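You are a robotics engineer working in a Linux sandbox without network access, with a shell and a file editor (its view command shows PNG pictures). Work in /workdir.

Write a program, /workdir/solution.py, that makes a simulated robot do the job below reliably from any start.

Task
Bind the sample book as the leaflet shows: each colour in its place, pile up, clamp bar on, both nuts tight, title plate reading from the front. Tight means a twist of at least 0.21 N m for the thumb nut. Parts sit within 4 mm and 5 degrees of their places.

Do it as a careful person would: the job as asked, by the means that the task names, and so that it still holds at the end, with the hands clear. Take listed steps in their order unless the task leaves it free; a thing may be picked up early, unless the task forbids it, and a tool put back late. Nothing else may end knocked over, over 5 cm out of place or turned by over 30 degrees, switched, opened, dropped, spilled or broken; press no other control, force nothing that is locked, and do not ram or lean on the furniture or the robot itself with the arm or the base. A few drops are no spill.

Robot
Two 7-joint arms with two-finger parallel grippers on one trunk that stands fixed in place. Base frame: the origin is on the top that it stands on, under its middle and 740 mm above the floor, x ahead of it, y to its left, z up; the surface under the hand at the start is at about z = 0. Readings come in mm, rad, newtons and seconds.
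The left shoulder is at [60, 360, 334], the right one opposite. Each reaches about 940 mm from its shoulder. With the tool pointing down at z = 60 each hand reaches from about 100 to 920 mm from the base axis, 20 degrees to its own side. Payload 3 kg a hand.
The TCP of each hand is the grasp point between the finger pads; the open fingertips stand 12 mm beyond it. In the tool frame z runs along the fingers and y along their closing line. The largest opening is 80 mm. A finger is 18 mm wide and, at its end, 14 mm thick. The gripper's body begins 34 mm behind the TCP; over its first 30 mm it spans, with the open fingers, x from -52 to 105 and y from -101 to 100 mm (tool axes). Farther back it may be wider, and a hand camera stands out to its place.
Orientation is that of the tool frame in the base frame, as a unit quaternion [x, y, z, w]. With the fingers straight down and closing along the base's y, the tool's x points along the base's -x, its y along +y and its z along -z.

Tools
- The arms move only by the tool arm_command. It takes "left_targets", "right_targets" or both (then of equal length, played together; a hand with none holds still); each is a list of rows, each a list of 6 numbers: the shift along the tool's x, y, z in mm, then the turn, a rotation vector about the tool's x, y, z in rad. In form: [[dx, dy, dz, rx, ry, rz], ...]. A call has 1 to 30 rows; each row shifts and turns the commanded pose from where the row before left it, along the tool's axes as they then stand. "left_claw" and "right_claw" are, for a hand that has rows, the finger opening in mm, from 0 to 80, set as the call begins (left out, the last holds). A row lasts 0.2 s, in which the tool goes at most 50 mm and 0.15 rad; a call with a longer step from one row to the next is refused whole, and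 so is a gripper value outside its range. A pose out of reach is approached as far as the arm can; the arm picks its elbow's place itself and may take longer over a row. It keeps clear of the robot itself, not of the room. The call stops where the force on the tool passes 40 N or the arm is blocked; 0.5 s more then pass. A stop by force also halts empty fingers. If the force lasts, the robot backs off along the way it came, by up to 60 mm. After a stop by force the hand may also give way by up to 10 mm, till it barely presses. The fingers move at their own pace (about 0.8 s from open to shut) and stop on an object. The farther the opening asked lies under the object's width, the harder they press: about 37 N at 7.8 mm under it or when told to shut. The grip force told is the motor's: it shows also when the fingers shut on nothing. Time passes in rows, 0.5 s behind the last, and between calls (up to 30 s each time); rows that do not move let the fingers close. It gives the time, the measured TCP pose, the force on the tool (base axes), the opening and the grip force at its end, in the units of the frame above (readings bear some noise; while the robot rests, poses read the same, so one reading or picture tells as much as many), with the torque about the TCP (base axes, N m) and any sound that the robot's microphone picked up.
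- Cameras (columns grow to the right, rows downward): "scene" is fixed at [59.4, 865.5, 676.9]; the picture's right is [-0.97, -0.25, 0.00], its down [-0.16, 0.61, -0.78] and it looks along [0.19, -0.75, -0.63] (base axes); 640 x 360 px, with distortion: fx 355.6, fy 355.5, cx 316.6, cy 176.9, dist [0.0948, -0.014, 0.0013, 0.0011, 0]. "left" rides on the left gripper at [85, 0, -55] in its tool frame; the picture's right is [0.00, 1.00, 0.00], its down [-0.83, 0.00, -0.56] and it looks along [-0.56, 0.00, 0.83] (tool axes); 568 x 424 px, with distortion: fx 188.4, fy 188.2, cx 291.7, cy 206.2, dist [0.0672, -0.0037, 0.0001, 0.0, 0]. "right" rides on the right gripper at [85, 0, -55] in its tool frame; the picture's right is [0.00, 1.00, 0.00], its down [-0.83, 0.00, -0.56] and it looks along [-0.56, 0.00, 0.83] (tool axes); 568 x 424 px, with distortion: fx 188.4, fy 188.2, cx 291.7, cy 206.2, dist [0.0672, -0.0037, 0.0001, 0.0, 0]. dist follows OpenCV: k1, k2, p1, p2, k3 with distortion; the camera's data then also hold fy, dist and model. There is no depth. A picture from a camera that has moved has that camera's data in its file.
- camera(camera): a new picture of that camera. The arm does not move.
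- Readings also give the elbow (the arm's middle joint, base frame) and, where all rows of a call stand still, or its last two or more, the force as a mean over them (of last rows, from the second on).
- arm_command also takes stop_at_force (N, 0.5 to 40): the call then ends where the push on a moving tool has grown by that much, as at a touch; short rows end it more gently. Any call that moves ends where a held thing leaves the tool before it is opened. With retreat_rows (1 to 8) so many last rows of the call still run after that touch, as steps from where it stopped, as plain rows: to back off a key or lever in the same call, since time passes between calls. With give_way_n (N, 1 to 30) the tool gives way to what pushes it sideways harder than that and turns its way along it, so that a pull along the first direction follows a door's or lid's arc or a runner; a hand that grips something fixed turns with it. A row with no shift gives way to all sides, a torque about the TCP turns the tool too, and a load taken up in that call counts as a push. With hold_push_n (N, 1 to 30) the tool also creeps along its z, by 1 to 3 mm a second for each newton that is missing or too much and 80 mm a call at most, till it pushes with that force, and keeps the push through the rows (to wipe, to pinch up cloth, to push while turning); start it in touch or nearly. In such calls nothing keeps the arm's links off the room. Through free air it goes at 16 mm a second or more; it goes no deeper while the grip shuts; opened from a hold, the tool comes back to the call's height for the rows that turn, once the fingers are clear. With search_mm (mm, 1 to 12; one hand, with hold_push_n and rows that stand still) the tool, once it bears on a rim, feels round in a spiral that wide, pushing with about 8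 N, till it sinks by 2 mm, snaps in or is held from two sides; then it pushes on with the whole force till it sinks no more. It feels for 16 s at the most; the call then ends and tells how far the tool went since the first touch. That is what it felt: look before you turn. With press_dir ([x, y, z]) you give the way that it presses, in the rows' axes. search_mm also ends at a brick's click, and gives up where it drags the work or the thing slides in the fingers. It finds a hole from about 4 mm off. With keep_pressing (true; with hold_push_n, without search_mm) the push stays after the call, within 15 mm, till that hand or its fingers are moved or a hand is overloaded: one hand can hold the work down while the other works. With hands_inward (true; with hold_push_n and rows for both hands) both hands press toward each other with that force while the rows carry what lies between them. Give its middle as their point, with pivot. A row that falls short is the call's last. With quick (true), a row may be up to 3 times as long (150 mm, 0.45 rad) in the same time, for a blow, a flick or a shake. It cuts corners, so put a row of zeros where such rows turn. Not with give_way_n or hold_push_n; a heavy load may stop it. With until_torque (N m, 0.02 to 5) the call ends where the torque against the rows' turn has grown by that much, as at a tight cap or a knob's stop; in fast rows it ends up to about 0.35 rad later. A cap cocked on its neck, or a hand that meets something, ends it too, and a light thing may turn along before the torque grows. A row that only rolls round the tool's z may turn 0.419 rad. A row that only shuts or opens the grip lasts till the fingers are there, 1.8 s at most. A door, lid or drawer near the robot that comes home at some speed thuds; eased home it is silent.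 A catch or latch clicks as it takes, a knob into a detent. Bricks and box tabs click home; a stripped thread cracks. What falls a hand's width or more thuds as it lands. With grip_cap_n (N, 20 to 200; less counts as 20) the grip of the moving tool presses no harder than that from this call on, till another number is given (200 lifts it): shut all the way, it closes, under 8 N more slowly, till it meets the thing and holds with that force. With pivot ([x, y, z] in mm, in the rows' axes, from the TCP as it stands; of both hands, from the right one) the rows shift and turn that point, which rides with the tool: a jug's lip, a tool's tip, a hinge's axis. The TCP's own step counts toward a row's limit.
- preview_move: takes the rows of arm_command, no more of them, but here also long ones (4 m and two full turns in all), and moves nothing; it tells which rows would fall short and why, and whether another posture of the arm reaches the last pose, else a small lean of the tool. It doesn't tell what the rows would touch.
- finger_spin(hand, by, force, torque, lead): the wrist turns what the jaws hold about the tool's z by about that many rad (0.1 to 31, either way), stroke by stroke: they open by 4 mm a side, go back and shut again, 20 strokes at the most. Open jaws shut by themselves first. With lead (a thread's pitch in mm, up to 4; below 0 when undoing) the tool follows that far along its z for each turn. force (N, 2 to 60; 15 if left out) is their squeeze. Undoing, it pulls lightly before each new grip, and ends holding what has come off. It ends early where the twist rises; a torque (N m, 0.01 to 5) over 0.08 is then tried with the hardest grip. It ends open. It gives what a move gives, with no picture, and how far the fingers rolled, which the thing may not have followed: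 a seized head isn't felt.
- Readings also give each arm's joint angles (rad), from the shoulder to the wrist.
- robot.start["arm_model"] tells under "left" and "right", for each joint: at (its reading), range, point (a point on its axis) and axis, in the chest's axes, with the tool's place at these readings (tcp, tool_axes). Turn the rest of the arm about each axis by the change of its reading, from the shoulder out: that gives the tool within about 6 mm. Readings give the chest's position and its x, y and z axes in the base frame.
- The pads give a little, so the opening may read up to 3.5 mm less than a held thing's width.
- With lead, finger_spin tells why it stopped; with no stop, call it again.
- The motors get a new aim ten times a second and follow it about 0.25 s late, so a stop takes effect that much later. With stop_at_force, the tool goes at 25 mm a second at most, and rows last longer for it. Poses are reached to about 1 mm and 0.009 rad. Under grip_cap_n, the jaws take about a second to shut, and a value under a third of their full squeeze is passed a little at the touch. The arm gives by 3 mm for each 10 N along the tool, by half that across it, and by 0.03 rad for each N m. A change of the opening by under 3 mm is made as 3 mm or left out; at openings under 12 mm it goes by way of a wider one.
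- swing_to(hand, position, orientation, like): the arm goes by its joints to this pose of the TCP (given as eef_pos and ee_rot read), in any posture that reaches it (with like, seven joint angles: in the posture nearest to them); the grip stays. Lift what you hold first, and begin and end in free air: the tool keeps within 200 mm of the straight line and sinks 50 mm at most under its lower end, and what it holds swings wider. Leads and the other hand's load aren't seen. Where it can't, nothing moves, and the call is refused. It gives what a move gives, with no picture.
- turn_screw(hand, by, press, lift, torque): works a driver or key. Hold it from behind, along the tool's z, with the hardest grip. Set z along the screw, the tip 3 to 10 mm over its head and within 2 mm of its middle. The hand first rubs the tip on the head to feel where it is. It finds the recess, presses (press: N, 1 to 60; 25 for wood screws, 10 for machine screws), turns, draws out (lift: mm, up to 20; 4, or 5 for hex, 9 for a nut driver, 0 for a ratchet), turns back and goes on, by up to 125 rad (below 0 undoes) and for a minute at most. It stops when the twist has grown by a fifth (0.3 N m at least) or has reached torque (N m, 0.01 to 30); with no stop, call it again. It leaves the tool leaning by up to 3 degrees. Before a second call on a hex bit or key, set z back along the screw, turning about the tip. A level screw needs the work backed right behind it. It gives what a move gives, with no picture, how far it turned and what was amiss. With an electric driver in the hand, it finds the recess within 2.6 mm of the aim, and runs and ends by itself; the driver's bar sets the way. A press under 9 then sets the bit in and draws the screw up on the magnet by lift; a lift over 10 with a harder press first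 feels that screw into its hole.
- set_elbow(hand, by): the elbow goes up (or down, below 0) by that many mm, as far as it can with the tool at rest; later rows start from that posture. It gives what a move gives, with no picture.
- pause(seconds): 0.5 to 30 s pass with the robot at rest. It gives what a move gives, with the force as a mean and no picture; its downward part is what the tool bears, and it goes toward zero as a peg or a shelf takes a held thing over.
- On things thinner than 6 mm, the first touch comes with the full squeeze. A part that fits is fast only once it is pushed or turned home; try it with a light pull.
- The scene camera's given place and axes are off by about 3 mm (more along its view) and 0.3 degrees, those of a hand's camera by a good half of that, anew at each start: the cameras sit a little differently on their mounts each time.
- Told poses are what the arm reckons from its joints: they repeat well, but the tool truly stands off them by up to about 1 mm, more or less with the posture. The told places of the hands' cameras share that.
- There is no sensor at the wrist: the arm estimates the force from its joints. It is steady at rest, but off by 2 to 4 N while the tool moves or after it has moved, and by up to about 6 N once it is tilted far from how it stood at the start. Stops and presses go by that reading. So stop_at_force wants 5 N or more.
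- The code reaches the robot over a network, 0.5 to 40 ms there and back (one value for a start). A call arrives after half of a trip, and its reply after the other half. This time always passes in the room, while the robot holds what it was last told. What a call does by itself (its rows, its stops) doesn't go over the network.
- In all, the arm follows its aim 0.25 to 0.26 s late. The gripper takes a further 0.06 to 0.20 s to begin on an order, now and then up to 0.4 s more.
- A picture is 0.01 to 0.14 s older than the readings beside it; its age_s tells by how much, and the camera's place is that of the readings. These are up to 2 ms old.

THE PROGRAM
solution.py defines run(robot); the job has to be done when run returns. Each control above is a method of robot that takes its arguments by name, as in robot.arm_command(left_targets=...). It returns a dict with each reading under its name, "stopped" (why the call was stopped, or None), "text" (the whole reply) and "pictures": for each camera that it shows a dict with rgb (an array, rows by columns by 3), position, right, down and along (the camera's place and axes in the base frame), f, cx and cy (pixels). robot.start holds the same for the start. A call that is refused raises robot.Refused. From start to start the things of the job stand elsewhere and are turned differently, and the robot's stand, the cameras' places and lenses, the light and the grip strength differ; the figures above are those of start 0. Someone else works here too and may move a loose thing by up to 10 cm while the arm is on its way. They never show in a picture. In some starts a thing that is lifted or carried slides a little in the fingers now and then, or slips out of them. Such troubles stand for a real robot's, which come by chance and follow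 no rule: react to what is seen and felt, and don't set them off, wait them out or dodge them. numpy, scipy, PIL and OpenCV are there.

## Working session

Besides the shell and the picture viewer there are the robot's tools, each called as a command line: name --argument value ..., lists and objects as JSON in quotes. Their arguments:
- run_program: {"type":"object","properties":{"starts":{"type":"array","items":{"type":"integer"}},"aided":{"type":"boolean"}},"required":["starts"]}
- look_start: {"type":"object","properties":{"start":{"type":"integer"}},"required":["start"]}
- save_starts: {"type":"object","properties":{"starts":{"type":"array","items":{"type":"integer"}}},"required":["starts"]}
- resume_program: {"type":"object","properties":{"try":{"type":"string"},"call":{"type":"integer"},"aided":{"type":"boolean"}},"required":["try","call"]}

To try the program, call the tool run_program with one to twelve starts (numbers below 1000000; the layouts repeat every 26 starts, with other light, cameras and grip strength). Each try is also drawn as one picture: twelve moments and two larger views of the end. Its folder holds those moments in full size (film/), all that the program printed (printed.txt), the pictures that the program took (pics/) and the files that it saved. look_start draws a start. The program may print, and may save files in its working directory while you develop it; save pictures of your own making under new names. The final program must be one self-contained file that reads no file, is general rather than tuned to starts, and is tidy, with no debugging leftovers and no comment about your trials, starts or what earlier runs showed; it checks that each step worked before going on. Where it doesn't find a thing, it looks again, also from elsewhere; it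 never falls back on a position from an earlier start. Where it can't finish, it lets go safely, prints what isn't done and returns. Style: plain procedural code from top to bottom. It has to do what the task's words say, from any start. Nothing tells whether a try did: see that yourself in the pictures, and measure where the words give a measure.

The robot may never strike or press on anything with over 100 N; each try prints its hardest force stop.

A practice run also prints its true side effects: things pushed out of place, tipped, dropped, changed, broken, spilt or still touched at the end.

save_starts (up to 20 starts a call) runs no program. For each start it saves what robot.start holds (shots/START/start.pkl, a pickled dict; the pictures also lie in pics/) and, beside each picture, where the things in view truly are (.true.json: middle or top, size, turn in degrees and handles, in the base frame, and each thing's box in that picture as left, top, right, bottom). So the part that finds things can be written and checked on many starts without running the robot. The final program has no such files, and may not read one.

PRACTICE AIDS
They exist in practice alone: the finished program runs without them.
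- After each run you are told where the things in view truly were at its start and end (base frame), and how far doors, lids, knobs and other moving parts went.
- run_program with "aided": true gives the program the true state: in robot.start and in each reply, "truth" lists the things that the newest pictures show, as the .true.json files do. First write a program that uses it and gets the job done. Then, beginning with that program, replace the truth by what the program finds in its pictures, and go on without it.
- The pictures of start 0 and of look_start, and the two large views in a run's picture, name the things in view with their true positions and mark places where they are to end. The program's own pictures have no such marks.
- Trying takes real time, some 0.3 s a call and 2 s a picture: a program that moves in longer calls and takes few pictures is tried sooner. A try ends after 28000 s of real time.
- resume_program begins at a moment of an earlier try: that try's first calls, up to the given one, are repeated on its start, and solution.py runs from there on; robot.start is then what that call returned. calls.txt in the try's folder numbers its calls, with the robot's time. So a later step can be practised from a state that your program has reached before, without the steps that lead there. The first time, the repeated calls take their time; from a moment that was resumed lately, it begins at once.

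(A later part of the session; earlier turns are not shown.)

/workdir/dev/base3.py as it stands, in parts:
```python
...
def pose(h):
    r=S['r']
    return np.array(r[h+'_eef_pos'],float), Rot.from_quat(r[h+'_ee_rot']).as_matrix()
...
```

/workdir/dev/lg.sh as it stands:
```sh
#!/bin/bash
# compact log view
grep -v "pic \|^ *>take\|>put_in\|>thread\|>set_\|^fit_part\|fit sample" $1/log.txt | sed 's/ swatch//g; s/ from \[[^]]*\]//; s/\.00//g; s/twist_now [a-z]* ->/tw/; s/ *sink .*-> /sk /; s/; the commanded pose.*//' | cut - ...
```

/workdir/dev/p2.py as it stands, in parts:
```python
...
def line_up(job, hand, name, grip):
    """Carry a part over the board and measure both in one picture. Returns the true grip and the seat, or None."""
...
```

```bash
cd /workdir; for s in 63 68; do echo "=== $s"; dev/lg.sh runs/027_start$s 170 | grep -v "^ *board" | sed -n '/fit_part clamp/,$p' | cut -c1-900 | head -120; done
```

```text
=== 63
>fit_part clamp bar #341
  reach_for clamp bar False -> (left,[0.0 0.0 14.0 y180.0 t-0.0],44,None)
  see clamp bar True [341.4 515.8 0.0 y95.2 t0.0] truth (342,516,5) -85 0
 take -> (left,[0.2 0.2 14.0 y-179.9 t0.0])
  fit clamp bar ([287.2 56.6 98.1 y89.9 t0.1],0.86) off [0.3 0.4 0.2 y-0.0 t0.1] truth (287,56,103) 90 0
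  line_up left clamp bar [0.2 0.2 14.0 y-179.9 t0.0] -> ([-0.1 -0.1 13.8 y-179.9 t-0.0],[377.5 34.6 55.6 y89.8 t0.0])
1.98 0.38   thread_on -> True
 put_in -> [377.5 34.7 56.0 y90.1 t0.2]
 fit clamp bar ([377.0 34.7 55.9 y89.9 t2.0],0.81) off [-0.8 -0.0 0.4 y-0.1 t2.0] truth (378,34,61) 90 0
 sits left clamp bar -> True
>fit_part first nut #367
  reach_for first nut False -> (left,[0.0 0.0 16.1 y-0.0 t8.0],47.40,None)
  see first nut True [348.9 381.7 0.0 y-0.1 t0.0] ((349,382,8),103,0) ((342,-304,8),139,0)
 take -> (left,[0.4 -0.0 15.9 y-0.1 t8.1])
  line_up left first nut [0.4 -0.0 15.9 y-0.1 t8.1] -> None
  >lay_down left first nut [0.4 -0.0 15.9 y-0.1 t8.1] #379
   free_spot first nut left [0.4 -0.0 15.9 y-0.1 t8.1] -> [389.5 377.3 0.0 y0.0 t0.0]
  lay_down -> None
 put_in -> None
  reach_for first nut False -> (left,[0.0 0.0 15.0 y-0.0 t-0.0],47.40,None)
  see first nut True [389.7 376.4 0.0 y0.0 t0.0] ((390,376,8),114,0) ((342,-304,8),139,0)
 take -> (left,[0.2 -0.8 15.1 y-0.0 t-0.2])
  fit first nut ([266.2 34.2 99.1 y0.0 t0.1],0.81) off [-0.6 -0.4 0.5 y-0.0 t0.1] ((267,34,106),113,0) ((342,-304,8),139,0)
  fit first nut ([266.4 34.2 99.0 y0.0 t0.2],0.77) off [-0.4 -0.4 4.4 y-0.0 t0.1] ((267,34,106),113,0) ((342,-304,8),139,0)
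  fit first nut ([262.8 34.0 101.0 y0.0 t4.0],0.67) off [-2.8 -0.7 2.1 y-0.0 t1.8] ((267,34,106),113,0) ((342,-304,8),139,0)
  fit first nut ([264.4 34.2 100.2 y0.0 t0.8],0.67) off [1.5 -0.5 1.6 y-0.0 t0.9] ((267,34,106),113,0) ((342,-304,8),139,0)
  fit first nut ([270.0 34.3 97.0 y0.0 t0.3],0.62) off [-0.9 -0.4 -1.6 y-0.0 t0.2] ((267,34,106),113,0) ((342,-304,8),139,0)
  fit first nut ([271.1 34.3 96.4 y0.0 t0.3],0.59) off [0.2 -0.3 1.8 y0.0 t0.2] ((267,34,106),113,0) ((342,-304,8),139,0)
  fit first nut ([261.5 34.1 101.9 y0.0 t4.7],0.67) off [-0.1 -0.5 3.2 y0.0 t1.2] ((267,34,106),113,0) ((342,-304,8),139,0)
  fit first nut ([267.1 33.8 94.3 y0.0 t12.9],0.54) off [-0.2 -0.8 -0.9 y-0.0 t0.1] ((267,34,106),113,0) ((342,-304,8),139,0)
  line_up left first nut [0.2 -0.8 15.1 y-0.0 t-0.2] -> ([0.9 -0.3 14.6 y-0.0 t0.0],[377.2 -21.3 65.8 y0.1 t0.0])
6.50   set_on_post -> True
 put_in -> [377.2 -21.9 72.3 y0.2 t0.1]
 >tighten left first nut [377.2 -21.9 72.3 y0.2 t0.1] #406
0.04 -0.09   !! #422 t592 (377.30,-21.90,84.30) row 16 (left hand): the torque grew by the amount asked 
-0.03 0.11 -0.03 0.03 0.04 0.04 0.07 -0.01 -0.06 0.10 0.04 0.02 0.10 -0.03 -0.03 0.01   !! #504 t733 (377.20,-20.90,85.20) row 12 (left hand): the torque grew by the amount asked 
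0.20 0.28 0.18 0.22 0.10 0.10 0.01   !! #518 t751 (377,-22.30,84.40) row 6 (left hand): the torque grew by the amount asked 
0.39 0.50 0.40  tighten -> True
 fit first nut ([379.0 -22.7 64.5 y-0.6 t0.9],0.86) off [1.8 -0.7 -0.8 y-0.0 t0.9] ((377,-22,73),75,0) ((342,-304,8),139,0)
 sits left first nut -> True
>fit_part second nut #529
  reach_for second nut False -> (left,[0.0 0.0 15.0 y-60.0 t-0.0],47.40,None)
  see second nut True [342.0 -304.2 0.0 y-0.0 t0.0] ((377,-22,73),75,0) ((342,-304,8),139,0)
  !! #538 t772 (341.30,-304.10,66.70) row 5 (left hand): the held thing left the tool 
  >look_for second nut #541
   see second nut True [346.0 -310.0 0.0 y0.0 t0.0] ((377,-22,73),75,0) ((344,-309,10),125,38)
  look_for -> True
 take -> None
  reach_for second nut False -> (left,[0.0 0.0 15.0 y-60.0 t-0.0],47.40,None)
  see second nut False  ((377,-22,73),75,0) ((344,-309,10),125,38)
  >look_for second nut #553
   see second nut True [346.0 -310.5 0.0 y-0.0 t0.0] ((377,-22,73),75,0) ((344,-309,10),125,38)
  look_for -> True
  preview: left hand would fall short: row 16, 17 (row 16: the arm would meet the other arm; short by 22.0 mm and 0.0 rad; no clear posture reaches the last pose from her
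  preview: left hand would fall short: row 15, 16, 17 (row 15: the arm would meet the other arm; short by 24.0 mm and 0.0 rad; no clear posture reaches the last pose from
  preview: left hand would fall short: row 15, 16, 17, 18 (row 15: the arm would meet the other arm; short by 22.0 mm and 0.0 rad; no clear posture reaches the last pose 
  travel FAILED left [346.0 -310.0 85.0 y-60.0 t-0.0]
  reach_for second nut False -> (left,[0.0 0.0 15.0 y-60.0 t-0.0],47.40,None)
  see second nut False  ((377,-22,73),75,0) ((344,-309,10),125,38)
  >look_for second nut #568
   see second nut True [345.4 -310.5 0.0 y0.0 t0.0] ((377,-22,73),75,0) ((344,-309,10),125,38)
  look_for -> True
  preview: left hand would fall short: row 16, 17 (row 16: the arm would meet the other arm; short by 23.0 mm and 0.0 rad; no clear posture reaches the last pose from her
  preview: left hand would fall short: row 16, 17 (row 16: the arm would meet the other arm; short by 28.0 mm and 0.0 rad; no clear posture reaches the last pose from her
  preview: left hand would fall short: row 15, 16, 17, 18 (row 15: the arm would meet the other arm; short by 23.0 mm and 0.0 rad; no clear posture reaches the last pose 
  travel FAILED left [346.0 -310.5 85.0 y-60.0 t-0.0]
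  reach_for second nut False -> (left,[0.0 0.0 15.0 y-60.0 t-0.0],47.40,None)
  see second nut False  ((377,-22,73),75,0) ((344,-309,10),125,38)
  >look_for second nut #583
   see second nut True [345.5 -310.7 0.0 y-0.0 t0.0] ((377,-22,73),75,0) ((344,-309,10),125,38)
  look_for -> True
  preview: left hand would fall short: row 16, 17 (row 16: the arm would meet the other arm; short by 22.0 mm and 0.0 rad; no clear posture reaches the last pose from her
  preview: left hand would fall short: row 16, 17 (row 16: the arm would meet the other arm; short by 28.0 mm and 0.0 rad; no clear posture reaches the last pose from her
  preview: left hand would fall short: row 15, 16, 17, 18 (row 15: the arm would meet the other arm; short by 21.0 mm and 0.0 rad; no clear posture reaches the last pose 
  travel FAILED left [345.4 -310.5 85.0 y-60.0 t-0.0]
  reach_for second nut False -> (left,[0.0 0.0 15.0 y-60.0 t-0.0],47.40,None)
  see second nut False  ((377,-22,73),75,0) ((344,-309,10),125,38)
  >look_for second nut #598
   see second nut True [345.8 -310.5 0.0 y0.0 t0.0] ((377,-22,73),75,0) ((344,-309,10),125,38)
  look_for -> True
  preview: left hand would fall short: row 16, 17 (row 16: the arm would meet the other arm; short by 24.0 mm and 0.0 rad; no clear posture reaches the last pose from her
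  preview: left hand would fall short: row 15, 16, 17 (row 15: the arm would meet the other arm; short by 37.0 mm and 0.0 rad; no clear posture reaches the last pose from
  preview: left hand would fall short: row 15, 16, 17, 18 (row 15: the arm would meet the other arm; short by 28.0 mm and 0.0 rad; no clear posture reaches the last pose 
  travel FAILED left [345.5 -310.7 85.0 y-60.0 t-0.0]
  reach_for second nut False -> (left,[0.0 0.0 15.0 y-60.0 t-0.0],47.40,None)
  see second nut False  ((377,-22,73),75,0) ((344,-309,10),125,38)
  >look_for second nut #613
   see second nut True [345.7 -310.1 0.0 y-0.0 t0.0] ((377,-22,73),75,0) ((344,-309,10),125,38)
  look_for -> True
  preview: left hand would fall short: row 16, 17 (row 16: the arm would meet the other arm; short by 23.0 mm and 0.0 rad; no clear posture reaches the last pose from her
  preview: left hand would fall short: row 15, 16, 17 (row 15: the arm would meet the other arm; short by 32.0 mm and 0.0 rad; no clear posture reaches the last pose from
  preview: left hand would fall short: row 15, 16, 17, 18 (row 15: the arm would meet the other arm; short by 26.0 mm and 0.0 rad; no clear posture reaches the last pose 
  travel FAILED left [345.8 -310.5 85.0 y-60.0 t-0.0]
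  reach_for second nut False -> (left,[0.0 0.0 15.0 y-60.0 t-0.0],47.40,None)
  see second nut False  ((377,-22,73),75,0) ((344,-309,10),125,38)
  >look_for second nut #628
   see second nut True [345.5 -310.6 0.0 y0.0 t0.0] ((377,-22,73),75,0) ((344,-309,10),125,38)
  look_for -> True
  preview: left hand would fall short: row 16, 17 (row 16: the arm would meet the other arm; short by 23.0 mm and 0.0 rad; no clear posture reaches the last pose from her
  preview: left hand would fall short: row 15, 16, 17 (row 15: the arm would meet the other arm; short by 12.0 mm and 0.0 rad; no clear posture reaches the last pose from
  preview: left hand would fall short: row 15, 16, 17, 18 (row 15: the arm would meet the other arm; short by 25.0 mm and 0.0 rad; no clear posture reaches the last pose 
  travel FAILED left [345.7 -310.1 85.0 y-60.0 t-0.0]
  reach_for second nut False -> (left,[0.0 0.0 15.0 y-60.0 t-0.0],47.40,None)
  see second nut False  ((377,-22,73),75,0) ((344,-309,10),125,38)
  >look_for second nut #643
   see second nut True [345.6 -309.8 0.0 y0.0 t0.0] ((377,-22,73),75,0) ((344,-309,10),125,38)
  look_for -> True
  preview: left hand would fall short: row 16, 17 (row 16: the arm would meet the other arm; short by 22.0 mm and 0.0 rad; no clear posture reaches the last pose from her
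  preview: left hand would fall short: row 16, 17 (row 16: the arm would meet the other arm; short by 28.0 mm and 0.0 rad; no clear posture reaches the last pose from her
  preview: left hand would fall short: row 15, 16, 17, 18 (row 15: the arm would meet the other arm; short by 22.0 mm and 0.0 rad; no clear posture reaches the last pose 
  travel FAILED left [345.5 -310.6 85.0 y-60.0 t-0.0]
  reach_for second nut False -> (left,[0.0 0.0 15.0 y-60.0 t-0.0],47.40,None)
  see second nut False  ((377,-22,73),75,0) ((344,-309,10),125,38)
  >look_for second nut #658
   see second nut True [345.7 -310.3 0.0 y-0.0 t0.0] ((377,-22,73),75,0) ((344,-309,10),125,38)
  look_for -> True
  preview: left hand would fall short: row 16, 17 (row 16: the arm would meet the other arm; short by 23.0 mm and 0.0 rad; no clear posture reaches the last pose from her
  preview: left hand would fall short: row 15, 16, 17 (row 15: the arm would meet the other arm; short by 11.0 mm and 0.0 rad; no clear posture reaches the last pose from
  preview: left hand would fall short: row 15, 16, 17, 18 (row 15: the arm would meet the other arm; short by 25.0 mm and 0.0 rad; no clear posture reaches the last pose 
  travel FAILED left [345.6 -309.8 85.0 y-60.0 t-0.0]
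=== 68
>fit_part clamp bar #377
  reach_for clamp bar False -> (left,[0.0 0.0 14.0 y-0.0 t-0.0],44,None)
  see clamp bar True [359.6 548.4 0.0 y-153.6 t0.0] truth (359,549,5) 26 0
 take -> (left,[0.1 -0.5 13.5 y0.1 t-0.2])
  fit clamp bar ([339.7 106.2 99.0 y-90.3 t0.2],0.93) off [-0.0 -0.0 -0.2 y-0.0 t0.2] truth (339,106,104) -90 0
  line_up left clamp bar [0.1 -0.5 13.5 y0.1 t-0.2] -> ([0.1 -0.5 13.7 y0.1 t-0.5],[428.3 84.3 55.6 y-90.1 t0.1])
2.22 0.12   thread_on -> True
 put_in -> [429.0 84.2 55.8 y-90.1 t0.2]
 fit clamp bar ([429.3 84.0 55.2 y90.0 t2.0],0.86) off [-0.8 -0.8 -0.2 y0.0 t2.0] truth (429,84,61) -90 0
 sits left clamp bar -> True
>fit_part first nut #403
  reach_for first nut False -> (right,[0.0 0.0 15.0 y15.0 t-0.0],47.40,None)
  see first nut True [386.7 -233.4 0.0 y-0.0 t0.0] ((262,380,8),-148,0) ((386,-234,8),-30,0)
 take -> (right,[0.6 -0.6 14.9 y15.1 t-0.4])
  fit first nut ([318.8 86.1 97.7 y-14.9 t0.2],0.78) off [-0.5 -0.3 0.1 y0.0 t0.1] ((262,380,8),-148,0) ((318,86,105),-45,0)
  fit first nut ([319.0 86.1 97.6 y-14.9 t0.2],0.78) off [-0.3 -0.2 4.0 y0.0 t0.1] ((262,380,8),-148,0) ((318,86,105),-45,0)
  fit first nut ([321.9 86.1 96.2 y-14.9 t4.7],0.64) off [0.8 0.1 -1.5 y0.0 t1.3] ((262,380,8),-148,0) ((318,86,105),-45,0)
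  fit first nut ([316.4 86.0 98.7 y-14.9 t4.5],0.67) off [-1.5 -0.6 0.9 y0.0 t1.5] ((262,380,8),-148,0) ((318,86,105),-45,0)
  fit first nut ([317.7 86.1 98.4 y-14.9 t0.7],0.78) off [2.2 0.5 0.8 y0.0 t0.7] ((262,380,8),-148,0) ((318,86,105),-45,0)
  fit first nut ([320.2 86.0 96.9 y-14.9 t0.6],0.78) off [-3.0 -1.0 -0.7 y-0.0 t0.7] ((262,380,8),-148,0) ((318,86,105),-45,0)
  fit first nut ([322.0 86.1 96.1 y-14.9 t4.7],0.67) off [1.3 0.2 2.3 y0.0 t1.3] ((262,380,8),-148,0) ((318,86,105),-45,0)
  fit first nut ([316.9 86.0 98.1 y-14.9 t5.1],0.60) off [-1.3 -0.6 4.2 y-0.0 t0.9] ((262,380,8),-148,0) ((318,86,105),-45,0)
  fit first nut ([320.5 86.1 96.7 y-14.9 t0.7],0.78) off [-2.8 -0.9 3.1 y0.0 t0.7] ((262,380,8),-148,0) ((318,86,105),-45,0)
  fit first nut ([320.7 86.2 97.0 y-14.9 t4.2],0.60) off [3.6 0.9 -1.0 y0.0 t1.8] ((262,380,8),-148,0) ((318,86,105),-45,0)
  fit first nut ([323.4 86.1 95.3 y-14.9 t5.4],0.60) off [-1.7 -0.6 -2.2 y0.0 t0.6] ((262,380,8),-148,0) ((318,86,105),-45,0)
  fit first nut ([314.5 86.1 100.3 y-14.9 t4.9],0.67) off [0.4 -0.0 2.6 y0.0 t1.2] ((262,380,8),-148,0) ((318,86,105),-45,0)
  line_up right first nut [0.6 -0.6 14.9 y15.1 t-0.4] -> ([0.9 -0.5 14.9 y-0.0 t0.0],[428.8 28.0 65.3 y-0.2 t0.0])
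6.29   set_on_post -> True
 put_in -> [428.7 28.3 71.6 y0.2 t0.3]
 >tighten right first nut [428.7 28.3 71.6 y0.2 t0.3] #421
0 0.08 -0.23   !! #439 t664 (428.80,28.50,85.70) row 7 (right hand): the torque grew by the amount asked 
0.04 -0.01 -0.13 -0.16   !! #452 t679 (428.40,29.20,85.90) row 6 (right hand): the torque grew by the amount asked 
-0.17 -0.19 0.07 -0.14   !! #465 t695 (429,28.40,84.70) row 13 (right hand): the torque grew by the amount asked 
0.03 0.02 0.10 0 0.10 0.12 0.37 0.16  tighten -> True
 fit first nut ([434.6 26.8 65.9 y0.2 t0.2],1) off [5.1 -2.0 0.4 y-0.0 t0.2] ((262,380,8),-148,0) ((429,29,78),121,0)
 fit first nut ([432.2 29.2 66.9 y0.3 t0.5],0.95) off [2.8 0.3 1.6 y-0.0 t0.6] ((262,380,8),-148,0) ((429,29,78),121,0)
 sits right first nut -> True
>fit_part second nut #484
  preview: right hand would fall short: row 9, 10 (row 9: the arm would meet the other arm; short by 27.0 mm and 0.017 rad; another posture of the arm reaches the last po
  preview: right hand would fall short: row 9, 10, 11, 12 (row 9: the arm would meet the other arm; short by 37.0 mm and 0.017 rad; another posture of the arm reaches the
  preview: right hand would fall short: row 9, 10, 11, 12 (row 9: the arm would meet the other arm; short by 37.0 mm and 0.017 rad; another posture of the arm reaches the
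  travel FAILED right [262.9 379.9 85.0 y60.0 t-0.0]
  preview: right hand would fall short: row 9, 10 (row 9: the arm would meet the other arm; short by 28.0 mm and 0.035 rad; another posture of the arm reaches the last po
  preview: right hand would fall short: row 8, 9, 10, 11, 12 (row 8: the arm would meet the other arm; short by 12.0 mm and 0.017 rad; another posture of the arm reaches 
  preview: right hand would fall short: row 8, 9, 10, 11, 12 (row 8: the arm would meet the other arm; short by 12.0 mm and 0.017 rad; another posture of the arm reaches 
  travel FAILED right [262.9 379.9 85.0 y45.0 t-0.0]
  preview: right hand would fall short: row 9, 10 (row 9: the arm would meet the other arm; short by 28.0 mm and 0.087 rad; another posture of the arm reaches the last po
  preview: right hand would fall short: row 9, 10, 11, 12 (row 9: the arm would meet the other arm; short by 37.0 mm and 0.122 rad; another posture of the arm reaches the
  preview: right hand would fall short: row 9, 10, 11, 12 (row 9: the arm would meet the other arm; short by 37.0 mm and 0.122 rad; another posture of the arm reaches the
  travel FAILED right [262.9 379.9 85.0 y135.0 t-0.0]
  preview: right hand would fall short: row 11, 12 (row 11: the arm would meet the other arm; short by 21.0 mm and 0.087 rad; another posture of the arm reaches the last 
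  preview: right hand would fall short: row 10, 11, 12, 13, 14 (row 10: the arm would meet the other arm; short by 10.0 mm and 0.035 rad; another posture of the arm reach
  preview: right hand would fall short: row 10, 11, 12, 13, 14 (row 10: the arm would meet the other arm; short by 10.0 mm and 0.035 rad; another posture of the arm reach
  travel FAILED right [262.9 379.9 85.0 y150.0 t-0.0]
  preview: right hand would fall short: row 13, 14 (row 13: the arm would meet the other arm; short by 17.0 mm and 0.087 rad; another posture of the arm reaches the last 
  preview: right hand would fall short: row 12, 13, 14, 15, 16 (row 12: the arm would meet the other arm; short by 9.0 mm and 0.035 rad; another posture of the arm reache
  preview: right hand would fall short: row 12, 13, 14, 15, 16 (row 12: the arm would meet the other arm; short by 9.0 mm and 0.035 rad; another posture of the arm reache
  preview: right hand would fall short: row 12, 13 (row 12: the arm would meet the other arm; short by 10.0 mm and 0.0 rad; another posture of the arm reaches the last po
  preview: right hand would fall short: row 13, 14, 15 (row 13: the arm would meet the other arm; short by 23.0 mm and 0.0 rad; another posture of the arm reaches the las
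  preview: right hand would fall short: row 14, 15, 16 (row 14: the arm would meet the other arm; short by 39.0 mm and 0.0 rad; another posture of the arm reaches the las
  travel FAILED right [262.9 379.9 85.0 y165.0 t-0.0]
  travel FAILED right [262.9 379.9 85.0 y-30.0 t-0.0]
  preview: right hand would fall short: row 15, 16 (row 15: the arm would meet the other arm; short by 23.0 mm and 0.122 rad; another posture of the arm reaches the last 
  preview: right hand would fall short: row 14, 15, 16, 17, 18 (row 14: the arm would meet the other arm; short by 11.0 mm and 0.07 rad; another posture of the arm reache
  preview: right hand would fall short: row 14, 15, 16, 17, 18 (row 14: the arm would meet the other arm; short by 11.0 mm and 0.07 rad; another posture of the arm reache
  travel FAILED right [262.9 379.9 85.0 y-180.0 t-0.0]
  preview: right hand would fall short: row 17, 18 (row 17: the arm would meet the other arm; short by 20.0 mm and 0.122 rad; another posture of the arm reaches the last 
  preview: right hand would fall short: row 16, 17, 18, 19, 20 (row 16: the arm would meet the other arm; short by 10.0 mm and 0.07 rad; another posture of the arm reache
  preview: right hand would fall short: row 16, 17, 18, 19, 20 (row 16: the arm would meet the other arm; short by 10.0 mm and 0.07 rad; another posture of the arm reache
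  travel FAILED right [262.9 379.9 85.0 y-165.0 t-0.0]
  preview: right hand would fall short: row 19, 20 (row 19: the arm would meet the other arm; short by 18.0 mm and 0.122 rad; another posture of the arm reaches the last 
  preview: right hand would fall short: row 18, 19, 20, 21, 22 (row 18: the arm would meet the other arm; short by 17.0 mm and 0.122 rad; another posture of the arm reach
  preview: right hand would fall short: row 18, 19, 20, 21, 22 (row 18: the arm would meet the other arm; short by 17.0 mm and 0.122 rad; another posture of the arm reach
  travel FAILED right [262.9 379.9 85.0 y-150.0 t-0.0]
  preview: right hand would fall short: row 21, 22 (row 21: the arm would meet the other arm; short by 16.0 mm and 0.122 rad; another posture of the arm reaches the last 
  preview: right hand would fall short: row 20, 21, 22, 23, 24 (row 20: the arm would meet the other arm; short by 16.0 mm and 0.122 rad; another posture of the arm reach
  preview: right hand would fall short: row 20, 21, 22, 23, 24 (row 20: the arm would meet the other arm; short by 16.0 mm and 0.122 rad; another posture of the arm reach
  travel FAILED right [262.9 379.9 85.0 y-135.0 t-0.0]
  preview: right hand would fall short: row 11, 12 (row 11: the arm would meet the other arm; short by 7.0 mm and 0.07 rad; another posture of the arm reaches the last po
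  preview: right hand would fall short: row 12, 13, 14 (row 12: the arm would meet the other arm; short by 29.0 mm and 0.244 rad; another posture of the arm reaches the l
  preview: right hand would fall short: row 12, 13, 14 (row 12: the arm would meet the other arm; short by 29.0 mm and 0.244 rad; another posture of the arm reaches the l
  travel FAILED right [262.9 379.9 85.0 y-120.0 t-0.0]
  preview: right hand would fall short: row 9, 10 (row 9: the arm would meet the other arm; short by 27.0 mm and 0.017 rad; another posture of the arm reaches the last po
  preview: right hand would fall short: row 9, 10, 11, 12 (row 9: the arm would meet the other arm; short by 37.0 mm and 0.017 rad; another posture of the arm reaches the
  preview: right hand would fall short: row 9, 10, 11, 12 (row 9: the arm would meet the other arm; short by 37.0 mm and 0.017 rad; another posture of the arm reaches the
  travel FAILED right [262.9 379.9 85.0 y60.0 t-0.0]
  preview: right hand would fall short: row 9, 10 (row 9: the arm would meet the other arm; short by 28.0 mm and 0.035 rad; another posture of the arm reaches the last po
  preview: right hand would fall short: row 8, 9, 10, 11, 12 (row 8: the arm would meet the other arm; short by 12.0 mm and 0.017 rad; another posture of the arm reaches 
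  preview: right hand would fall short: row 8, 9, 10, 11, 12 (row 8: the arm would meet the other arm; short by 12.0 mm and 0.017 rad; another posture of the arm reaches 
  travel FAILED right [262.9 379.9 85.0 y45.0 t-0.0]
  preview: right hand would fall short: row 9, 10 (row 9: the arm would meet the other arm; short by 28.0 mm and 0.087 rad; another posture of the arm reaches the last po
  preview: right hand would fall short: row 9, 10, 11, 12 (row 9: the arm would meet the other arm; short by 37.0 mm and 0.122 rad; another posture of the arm reaches the
  preview: right hand would fall short: row 9, 10, 11, 12 (row 9: the arm would meet the other arm; short by 37.0 mm and 0.122 rad; another posture of the arm reaches the
  travel FAILED right [262.9 379.9 85.0 y135.0 t-0.0]
  preview: right hand would fall short: row 11, 12 (row 11: the arm would meet the other arm; short by 21.0 mm and 0.087 rad; another posture of the arm reaches the last 
  preview: right hand would fall short: row 10, 11, 12, 13, 14 (row 10: the arm would meet the other arm; short by 10.0 mm and 0.035 rad; another posture of the arm reach
  preview: right hand would fall short: row 10, 11, 12, 13, 14 (row 10: the arm would meet the other arm; short by 10.0 mm and 0.035 rad; another posture of the arm reach
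  travel FAILED right [262.9 379.9 85.0 y150.0 t-0.0]
  preview: right hand would fall short: row 13, 14 (row 13: the arm would meet the other arm; short by 17.0 mm and 0.087 rad; another posture of the arm reaches the last 
  preview: right hand would fall short: row 12, 13, 14, 15, 16 (row 12: the arm would meet the other arm; short by 9.0 mm and 0.035 rad; another posture of the arm reache
  preview: right hand would fall short: row 12, 13, 14, 15, 16 (row 12: the arm would meet the other arm; short by 9.0 mm and 0.035 rad; another posture of the arm reache
  preview: right hand would fall short: row 12, 13 (row 12: the arm would meet the other arm; short by 10.0 mm and 0.0 rad; another posture of the arm reaches the last po
  preview: right hand would fall short: row 13, 14, 15 (row 13: the arm would meet the other arm; short by 23.0 mm and 0.0 rad; another posture of the arm reaches the las
  preview: right hand would fall short: row 14, 15, 16 (row 14: the arm would meet the other arm; short by 39.0 mm and 0.0 rad; another posture of the arm reaches the las
  travel FAILED right [262.9 379.9 85.0 y165.0 t-0.0]
  travel FAILED right [262.9 379.9 85.0 y-30.0 t-0.0]
  preview: right hand would fall short: row 15, 16 (row 15: the arm would meet the other arm; short by 23.0 mm and 0.122 rad; another posture of the arm reaches the last 
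  preview: right hand would fall short: row 14, 15, 16, 17, 18 (row 14: the arm would meet the other arm; short by 11.0 mm and 0.07 rad; another posture of the arm reache
  preview: right hand would fall short: row 14, 15, 16, 17, 18 (row 14: the arm would meet the other arm; short by 11.0 mm and 0.07 rad; another posture of the arm reache
  travel FAILED right [262.9 379.9 85.0 y-180.0 t-0.0]
  preview: right hand would fall short: row 17, 18 (row 17: the arm would meet the other arm; short by 20.0 mm and 0.122 rad; another posture of the arm reaches the last 
  preview: right hand would fall short: row 16, 17, 18, 19, 20 (row 16: the arm would meet the other arm; short by 10.0 mm and 0.07 rad; another posture of the arm reache
  preview: right hand would fall short: row 16, 17, 18, 19, 20 (row 16: the arm would meet the other arm; short by 10.0 mm and 0.07 rad; another posture of the arm reache
  travel FAILED right [262.9 379.9 85.0 y-165.0 t-0.0]
  preview: right hand would fall short: row 19, 20 (row 19: the arm would meet the other arm; short by 18.0 mm and 0.122 rad; another posture of the arm reaches the last 
  preview: right hand would fall short: row 18, 19, 20, 21, 22 (row 18: the arm would meet the other arm; short by 17.0 mm and 0.122 rad; another posture of the arm reach
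  preview: right hand would fall short: row 18, 19, 20, 21, 22 (row 18: the arm would meet the other arm; short by 17.0 mm and 0.122 rad; another posture of the arm reach
  travel FAILED right [262.9 379.9 85.0 y-150.0 t-0.0]
  preview: right hand would fall short: row 21, 22 (row 21: the arm would meet the other arm; short by 16.0 mm and 0.122 rad; another posture of the arm reaches the last 
  preview: right hand would fall short: row 20, 21, 22, 23, 24 (row 20: the arm would meet the other arm; short by 16.0 mm and 0.122 rad; another posture of the arm reach
```

```bash
cd /workdir; cat > dev/lg.sh <<'E'
#!/bin/bash
# compact log view
grep -v "pic \|^ *>take\|>put_in\|>thread\|>set_\|^fit_part\|fit sample\|^ *board\|preview:\|line_up.*)$\|^ *lay_down\|free_spot" $1/log.txt | sed 's/ swatch//g; s/ from \[[^]]*\]//; s/\.00//g; s/twist_now [a-z]* ->/tw/; s/ *sink .*-> /sk /; s/; the commanded pose.*//; s/the torque grew by the amount asked/TQ/; s/ (left hand)//; s/ (right hand)//' | cut -c1-${2:-150} | awk '/^ *(tw|sk) /{printf "%s ",$2;next} /travel FAILED/{tf++; next} /^  fit /{if(nf++>0) next} !/^  fit /{nf=0} {if(tf){printf "(%d travels failed) ",tf; tf=0}; print}'
E
for s in 57 58 69; do echo "=== $s"; dev/lg.sh runs/027_start$s 150 | sed -n '/fit_part first/,$p' | grep -v reach_for | cut -c1-400 | head -75; done
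```

```text
=== 57
>fit_part first nut #501
  see first nut True [213.5 -283.5 0.0 y-0.0 t0.0] ((337,281,8),83,0) ((213,-283,8),-163,0)
 take -> (left,[-0.7 -0.2 15.4 y-149.6 t0.1])
  !! heard: thud
  INJECTED DROP first nut [220.3 116.8 98.0 y149.9 t0.4]
  >look_for first nut #518
   see first nut True [236.2 121.8 6.9 y0.0 t0.0] ((337,281,8),83,0) ((236,122,19),-15,0)
  look_for -> True
 put_in -> None
  see first nut True [236.2 121.5 10.0 y0.0 t0.0] ((337,281,8),83,0) ((236,122,19),-15,0)
 take -> (right,[-0.6 0.5 15.2 y75.2 t0.0])
  fit first nut ([318.0 34.4 99.2 y-75.3 t0.6],0.95) off [-0.6 0.1 0.9 y-0.0 t0.4] ((337,281,8),83,0) ((318,35,107),-91,1)
6.78   set_on_post -> True
 put_in -> [427.5 -23.6 72.1 y-0.5 t0.1]
 >tighten right first nut [427.5 -23.6 72.1 y-0.5 t0.1] #544
-0.18 -0.18 -0.08 -0.06 -0.18 -0.16 -0.10 -0.17 -0.17 -0.08 -0.28   !! #614 t952 (427.90,-23.20,85.20) row 13: TQ 
-0.08 -0.09 -0.06 -0.01 -0.01 -0.11 -0.17 -0.13   !! #646 t1004 (427.70,-23.50,86.60) row 5: TQ 
0.30 0.28 0.15  tighten -> True
 fit first nut ([428.2 -24.3 64.8 y-0.1 t0.3],0.93) off [0.7 -0.1 -0.5 y0.0 t0.3] ((337,281,8),83,0) ((428,-23,73),-132,0)
 sits right first nut -> True
>fit_part second nut #657
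  see second nut True [336.3 279.8 0.0 y-0.0 t0.0] ((337,281,8),83,0) ((428,-23,73),-132,0)
 take -> (right,[-0.5 -0.4 15.1 y60.0 t0.3])
  INJECTED DROP second nut [312.8 119.2 97.8 y-60.3 t0.5]
  >look_for second nut #674
   see second nut True [286.4 148.7 0.0 y6.6 t0.0] ((287,149,8),-20,180) ((428,-23,73),-132,0)
  look_for -> True
 put_in -> None
  see second nut True [286.4 151.3 0.0 y-10.7 t0.0] ((287,149,8),-20,180) ((428,-23,73),-132,0)
 take -> (left,[-0.6 0.3 15.1 y-89.7 t-0.1])
  fit second nut ([317.4 32.7 94.8 y89.1 t0.1],0.77) off [-0.9 0.3 -3.1 y0.0 t0.0] ((320,33,105),67,180) ((428,-23,73),-132,0)
10.20 10.60 10.40 10.40 10.40 10.40 10.50 10.50 5.10   set_on_post -> True
 put_in -> [425.3 90.7 70.4 y-0.0 t0.3]
 >tighten left second nut [425.3 90.7 70.4 y-0.0 t0.3] #727
-0.14   !! #732 t1109 (425.60,90.50,84.50) row 6: TQ 
0.15 -0.02 0.04 0.01 0.08 -0.07 0.18 0.10 -0.16   !! #750 t1129 (425.70,90.80,84.60) row 5: TQ 
-0.03 0.08 -0.07 0.11 0.08 -0.01 0.01 -0.17 -0.17   !! #765 t1147 (425.30,90.80,84) row 6: TQ 
0.22 0.12 0.04 -0.12 0.16 0.26 0.13 0.06  tighten -> True
 fit second nut ([424.0 90.3 64.4 y0.1 t0.5],0.50) off [-2.9 -0.8 -1.0 y-0.0 t0.5] ((427,91,73),-129,180) ((427,-22,73),-132,0)
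 fit second nut ([430.1 90.4 65.5 y0.2 t0.2],0.40) off [2.9 -1.1 0.3 y-0.0 t0.2] ((427,91,73),-129,180) ((427,-22,73),-132,0)
 fit second nut ([424.5 90.4 64.1 y0.1 t0.5],0.55) off [-2.6 -1.5 -0.9 y0.0 t0.4] ((427,91,73),-129,180) ((427,-22,73),-132,0)
 sits left second nut -> False
>tighten_again left first nut #787
 >tighten left first nut [427.4 -22.1 65.0 y0.1 t0.0] #791
-0.03   !! #799 t1183 (426.50,-22.30,82.80) row 5: TQ 
0.43 0.44 0.46  tighten -> True
tighten_again -> True
>tighten_again left second nut #807
 >tighten left second nut [427.1 91.9 65.0 y0.1 t0.0] #811
-0.02 0.05 0.11 -0.14   !! #838 t1239 (427.20,91.30,83.20) row 5: TQ 
0.09 -0.03 -0.11 -0.11   !! #851 t1255 (427,91.60,83.60) row 11: TQ 
0.02 0.06 0.06 -0.01 -0.04 -0.10   !! #866 t1275 (427.90,91.90,83.20) row 14: TQ 
0.01 0.16 0.06 0.04 0.02 -0.01 -0.18   !! #879 t1290 (427.30,90.70,84.70) row 4: TQ 
-0.10 -0.06 0.02 -0.14   !! #892 t1304 (427.70,91.50,84.10) row 4: TQ 
0.03 -0.01 0.03 -0.11 0.08 -0.07 0.03 0 0.06 -0.06   !! #937 t1373 (427.20,91.80,83.40) row 7: TQ 
0.26 -0.09 0.02 -0.09   !! #948 t1388 (427.40,91.60,84.20) row 11: TQ 
0.24 0.32 0.11 0.07 0.12 0.01 -0.13 0.13 0.01 0 -0.08   !! #982 t1440 (427.10,91.80,83.10) row 9: TQ 
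-0.08 -0.04 0.09 -0.04   !! #993 t1455 (427,92.10,84.30) row 11: TQ 
0.14 0.02 0.04 -0.03 -0.12   !! #1008 t1478 (426.70,91.40,83.60) row 7: TQ 
0.02 0.12 0.06 0 -0.12   !! #1026 t1507 (427.50,92.10,83.20) row 12: TQ 
0.18 0 0.07 0.08 0.06 0.19 -0.07   !! #1052 t1546 (427.20,91.20,83.20) row 13: TQ 
0.01 0.16 0.10 -0.07   !! #1062 t1558 (427,91.50,84.60) row 5: TQ 
0.03 -0.03 0.03 -0.10   !! #1072 t1573 (427.50,91.30,84.30) row 11: TQ 
-0.13 -0.09 -0.11 -0.06  tighten -> False
tighten_again -> False
>fit_part title plate #1086
  see title plate True [262.7 -373.4 0.0 y178.9 t0.0] truth (262,-374,7) 179 0
 take -> (left,[0.3 0.3 17.4 y0.1 t0.0])
  INJECTED DROP title plate [350.4 83.7 97.7 y-89.8 t0.1]
  >look_for title plate #1104
   see title plate True [326.5 91.6 45.4 y-89.8 t8.2] truth (327,89,44) -90 0
  look_for -> True
 put_in -> None
  see title plate True [326.9 91.1 40.6 y-89.8 t3.0] truth (327,89,44) -90 0
  see title plate True [326.7 91.0 40.4 y-89.9 t1.6] truth (327,89,44) -90 0
=== 58
>fit_part first nut #521
  see first nut True [337.7 415.1 0.0 y0.0 t0.0] ((337,415,8),148,0) ((361,-279,8),18,0)
 take -> (left,[-0.1 0.2 16.9 y15.0 t7.7])
  line_up left first nut [-0.1 0.2 16.9 y15.0 t7.7] -> None
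  >lay_down left first nut [-0.1 0.2 16.9 y15.0 t7.7] #533
 put_in -> None
  see first nut True [386.4 412.5 0.0 y0.0 t0.0] ((386,413,8),148,0) ((361,-279,8),18,0)
  !! #549 t884 (386.50,412.70,75.20) row 6: the held thing left the tool 
  >look_for first nut #552
   see first nut True [407.9 368.6 0.0 y10.3 t0.0] ((407,369,8),-69,180) ((361,-279,8),18,0)
  look_for -> True
 take -> None
  see first nut True [405.0 369.0 0.0 y7.4 t0.0] ((407,369,8),-69,180) ((361,-279,8),18,0)
 take -> (left,[0.2 -0.9 14.7 y-14.6 t-0.2])
  fit first nut ([318.1 85.2 96.3 y13.9 t0.6],0.56) off [0.5 -0.4 1.0 y-0.0 t0.2] ((320,85,107),-68,180) ((361,-279,8),18,0)
6.70   set_on_post -> True
 put_in -> [428.9 27.6 72.0 y0.2 t0.0]
 >tighten left first nut [428.9 27.6 72.0 y0.2 t0.0] #573
 tighten -> False
 fit first nut ([430.1 28.0 65.3 y-0.1 t0.0],0.15) off [1.3 0.8 0.2 y-0.0 t0.0] ((397,26,63),-113,0) ((361,-279,8),18,0)
 fit first nut ([428.8 27.4 65.7 y-0.1 t0.0],0) off [0.0 0.0 0.0 y-0.0 t0.0] ((397,26,63),-113,0) ((361,-279,8),18,0)
 fit first nut ([428.7 27.1 65.1 y-0.1 t0.0],0) off [0.0 0.0 -0.0 y-0.0 t0.0] ((397,26,63),-113,0) ((361,-279,8),18,0)
 sits left first nut -> False
 >look_for first nut #589
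  see first nut True [397.8 26.2 55.2 y0.0 t0.0] ((397,26,63),-113,0) ((361,-279,8),18,0)
 look_for -> True
  see first nut True [402.6 26.5 52.7 y0.0 t0.0] ((397,26,63),-113,0) ((361,-279,8),18,0)
  see first nut True [402.7 26.5 52.6 y0.0 t0.0] ((397,26,63),-113,0) ((361,-279,8),18,0)
  see first nut False  ((397,26,63),-113,0) ((361,-279,8),18,0)
  >look_for first nut #606
   see first nut False  ((397,26,63),-113,0) ((361,-279,8),18,0)
   see first nut True [363.4 13.8 0.0 y0.0 t0.0] ((397,26,63),-113,0) ((361,-279,8),18,0)
  look_for -> True
  >look_for first nut #612
   see first nut True [402.1 24.3 49.2 y0.0 t0.0] ((397,26,63),-113,0) ((361,-279,8),18,0)
  look_for -> True
 take -> None
  see first nut False  ((397,26,63),-113,0) ((361,-279,8),18,0)
  >look_for first nut #618
   see first nut True [397.6 26.3 55.1 y0.0 t0.0] ((397,26,63),-113,0) ((361,-279,8),18,0)
  look_for -> True
  see first nut True [407.7 25.5 44.5 y0.0 t0.0] ((397,26,63),-113,0) ((361,-279,8),18,0)
  >look_for first nut #624
   see first nut True [402.7 22.6 49.8 y0.0 t0.0] ((397,26,63),-113,0) ((361,-279,8),18,0)
  look_for -> True
 take -> None
  see first nut True [414.3 24.8 34.8 y0.0 t0.0] ((397,26,63),-113,0) ((361,-279,8),18,0)
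  >look_for first nut #630
   see first nut False  ((397,26,63),-113,0) ((361,-279,8),18,0)
   see first nut True [394.5 24.2 49.6 y0.0 t0.0] ((397,26,63),-113,0) ((361,-279,8),18,0)
  look_for -> True
 take -> None
  see first nut True [405.2 24.7 49.6 y0.0 t0.0] ((397,26,63),-113,0) ((361,-279,8),18,0)
  see first nut False  ((397,26,63),-113,0) ((361,-279,8),18,0)
  >look_for first nut #642
   see first nut False  ((397,26,63),-113,0) ((361,-279,8),18,0)
   see first nut True [395.7 24.7 51.1 y0.0 t0.0] ((397,26,63),-113,0) ((361,-279,8),18,0)
  look_for -> True
  see first nut True [411.8 21.3 39.0 y0.0 t0.0] ((397,26,63),-113,0) ((361,-279,8),18,0)
  >look_for first nut #651
   see first nut False  ((397,26,63),-113,0) ((361,-279,8),18,0)
   see first nut True [394.4 23.8 48.1 y0.0 t0.0] ((397,26,63),-113,0) ((361,-279,8),18,0)
  look_for -> True
 take -> None
  see first nut False  ((397,26,63),-113,0) ((361,-279,8),18,0)
  >look_for first nut #660
   see first nut False  ((397,26,63),-113,0) ((361,-279,8),18,0)
   see first nut True [396.1 25.5 52.1 y0.0 t0.0] ((397,26,63),-113,0) ((361,-279,8),18,0)
  look_for -> True
  see first nut False  ((397,26,63),-113,0) ((361,-279,8),18,0)
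  >look_for first nut #676
   see first nut False  ((397,26,63),-113,0) ((361,-279,8),18,0)
   see first nut True [395.2 24.5 49.4 y0.0 t0.0] ((397,26,63),-113,0) ((361,-279,8),18,0)
  look_for -> True
  see first nut True [419.6 17.7 27.1 y0.0 t0.0] ((397,26,63),-113,0) ((361,-279,8),18,0)
=== 69
>fit_part first nut #622
  see first nut True [379.9 438.2 0.0 y-0.0 t0.0] ((379,438,8),-105,0) ((345,-276,8),111,0)
 take -> (left,[-0.1 -0.4 15.3 y15.1 t0.0])
  fit first nut ([317.5 86.4 98.6 y-15.2 t0.4],0.89) off [-0.2 0.3 -0.0 y0.0 t0.2] ((317,86,106),-120,0) ((345,-276,8),111,0)
6.50   set_on_post -> True
 put_in -> [427.7 29.0 72.0 y0.2 t0.3]
 >tighten left first nut [427.7 29.0 72.0 y0.2 t0.3] #640
0.11 -0.07 0.06 -0.10 -0.07 -0.04 0.01 -0.02 0.10 -0.08 0.05 -0.11 -0.13 -0.13   !! #722 t1188 (428.20,28.90,84.40) row 6: TQ 
0.16 0.03 0.07 0.17 -0.05 -0.14   !! #734 t1206 (427,28.70,84.70) row 13: TQ 
0.04 0.04 0.13 -0.02 0.05 -0.07   !! #753 t1234 (428,28.60,83.90) row 6: TQ 
0.08 0.26 0.28 0.25 0.24 0.10 0.25 0.09 0.04   !! #770 t1255 (428.60,28.50,82.50) row 8: TQ 
0.23 0.32 0.18 0.23 0.28 0.03 -0.22 -0.14   !! #784 t1272 (427,28.70,84.50) row 4: TQ 
0.19 0.27 0.14 0 -0.11 0.14   !! #797 t1288 (427.50,28.10,84.60) row 4: TQ 
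0.18 -0.01 0.28 0.03 -0.13 0.14 0.06   !! #815 t1316 (428.20,28.70,85.30) row 4: TQ 
0.27 0.25 0.05 0.02 -0.02 -0.20   !! #830 t1334 (427.20,29,85) row 4: TQ 
0.24 0.28 0.31 0.33 0.15 0.04 0.02 -0.19   !! #846 t1354 (428.30,28.20,84.10) row 4: TQ 
0.31 0.42 0.16 0.27 0.05 0.06 0.08 -0.12   !! #860 t1372 (428,28.30,84.20) row 5: TQ 
0.37 0.47 0.09 0.21 0.17 0 -0.24 0.04   !! #874 t1390 (427.20,28.40,83.70) row 5: TQ 
0.23 0.15 0.17 0.08 -0.08 0.03   !! #888 t1407 (427.50,28.60,84) row 5: TQ 
0.19 0.25 0.20 0.09 0.20 0.06 -0.13 -0.09   !! #902 t1426 (427.80,28.80,84.10) row 5: TQ 
0.40 0.30 -0.07 0.11 0.15 -0.23   !! #915 t1442 (427.90,28.80,83.20) row 5: TQ 
0.22 0.24 0.15 0.24 0.01 0.02 0.04 0.08   !! #930 t1464 (426.60,28.80,81.90) row 13: TQ 
0.31 0.11 0.15 0.07 0.14 0.06 -0.08 -0.06   !! #945 t1481 (428.30,29.20,84.40) row 5: TQ 
0.21 0.14 0.19 0.09 0.02 -0.02 -0.09   !! #958 t1497 (427.40,28.90,84.10) row 5: TQ 
0.35 0.29 0.19 0.30 -0.05 0.09 0.01 -0.17   !! #972 t1515 (427.20,28.50,83.70) row 5: TQ 
0.20 0.21 0.21 0.19 0.05 0.11 0.13 0.02 -0.05   !! #990 t1537 (427.50,28.80,83.40) row 5: TQ 
0.40 0.30 0.09 0.17 0.04 0.06 0.09 -0.25   !! #1004 t1555 (427.10,28.70,83.60) row 5: TQ 
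0.22 0.29 0.21 0.25 -0.03 0.03 0.07  tighten -> False
 fit first nut ([430.2 28.7 64.4 y-1.6 t0.6],0.93) off [1.0 -0.4 -0.7 y-0.0 t0.5] ((429,29,73),-165,0) ((345,-276,8),111,0)
 sits left first nut -> True
>fit_part second nut #1019
  see second nut True [344.7 -275.9 0.0 y0.0 t0.0] ((429,29,73),-165,0) ((345,-276,8),111,0)
 take -> (left,[0.3 0.3 15.3 y-59.9 t0.0])
  fit second nut ([321.0 89.8 98.4 y58.1 t0.4],0.88) off [1.1 0.5 0.4 y-0.0 t0.4] ((429,29,73),-165,0) ((321,89,106),168,0)
12.31 12.91 6.71   set_on_post -> True
 put_in -> [430.8 143.3 72.2 y-1.6 t0.3]
 >tighten left second nut [430.8 143.3 72.2 y-1.6 t0.3] #1045
0.07 -0.10   !! #1059 t1624 (431.10,144.10,83.40) row 8: TQ 
-0.02 0.08 0.06 -0.16   !! #1069 t1637 (430.90,143.50,84.60) row 5: TQ 
0.05 0.02 -0.02 -0.11   !! #1079 t1652 (430.70,144.20,84.20) row 10: TQ 
0.03 -0.08 0.01 0.01 -0.11   !! #1094 t1675 (430.10,144,85.50) row 7: TQ 
0.02 -0.12 0.11 0.07 -0.05 -0.02 0.07 0.07 0.01 0.10 0.11 -0.01 -0.12   !! #1159 t1792 (430.90,141,83.80) row 12: TQ 
-0.03 0.02 -0.10 0.14 0.06   !! #1176 t1818 (431.50,142.90,82.60) row 13: TQ 
0.29 0.34 0.18 0.39 0.41 0.18 0.20 0.19  tighten -> True
 fit second nut ([432.0 145.4 64.7 y-1.6 t0.6],0.93) off [0.8 0.2 -0.7 y0.0 t0.5] ((428,31,73),-165,0) ((431,145,73),137,0)
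 sits left second nut -> True
>tighten_again left first nut #1192
 >tighten left first nut [428.0 31.3 65.4 y-1.6 t0.0] #1196
-0.11   !! #1201 t1849 (427.50,30.40,83.10) row 5: TQ 
0.28 0.28 0.29 0.31 0.04 0.02 0.04 -0.18   !! #1218 t1868 (428.50,31.10,83.10) row 5: TQ 
0.33 0.37 0.02 0.18 0.12 0.12 0.05 0.20 -0.11   !! #1236 t1889 (428.40,31,82.80) row 5: TQ 
0.28 0.25 0.22 0.12 0.01 0.03 0.05   !! #1251 t1909 (427.50,31,82.10) row 9: TQ 
-0.05 0.31 0.32 0.05 -0.01 0.11 -0.18   !! #1265 t1925 (427.70,31.10,83.40) row 5: TQ 
0.20 0.22 0.26 0.24 0.02 0.09 -0.09 -0.02   !! #1279 t1942 (427.50,31.70,82.10) row 6: TQ 
0.07 0.19 0.03 0.12 -0.34 -0.17   !! #1291 t1958 (427.20,31,83) row 5: TQ 
0.19 0.37 0.07 0.23 0.08 -0.02 -0.11 -0.07   !! #1306 t1976 (427.50,31.50,82.50) row 6: TQ 
0.31 0.14 0.06 -0.09 0.10 0.03   !! #1325 t2002 (427.50,30.80,82.40) row 6: TQ 
0.19 0.09 0.26 0.11 0.12 -0.11 -0.18   !! #1339 t2020 (428.30,31.10,83.40) row 5: TQ 
0.24 0.27 0.21 0.30 0.08 -0.05 -0.08 -0.05   !! #1356 t2040 (428,31.30,82.20) row 6: TQ 
0.31 0.10 0.23 0.09 -0.07 -0.13 -0.10   !! #1369 t2056 (427.60,31.80,82.20) row 6: TQ 
0.34 0.46 0.24  tighten -> True
tighten_again -> True
>tighten_again left second nut #1377
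 >tighten left second nut [431.2 145.2 65.4 y-1.6 t0.0] #1381
-0.08   !! #1388 t2080 (431.20,145.70,84.10) row 4: TQ 
0.19 0.25 0.12 0.13 0.02 0.02 -0.02   !! #1401 t2097 (431.50,145.50,84.40) row 4: TQ 
0.10 0.15 0.01 0.09 0.17 -0.07 0.13   !! #1415 t2116 (429.60,144.60,81.60) row 7: the held thing left the tool 
0.09 0.06 0.05  tighten -> False
tighten_again -> False
>fit_part title plate #1427
  see title plate True [382.2 -357.8 0.0 y-9.2 t0.0] truth (383,-358,7) -9 0
 take -> (right,[12.2 -0.1 18.1 y-180.0 t0.4])
  INJECTED DROP title plate [377.1 148.8 98.2 y-91.8 t0.3]
  >look_for title plate #1453
   see title plate True [389.2 122.7 68.6 y-90.2 t15.1] truth (392,117,62) -92 0
```

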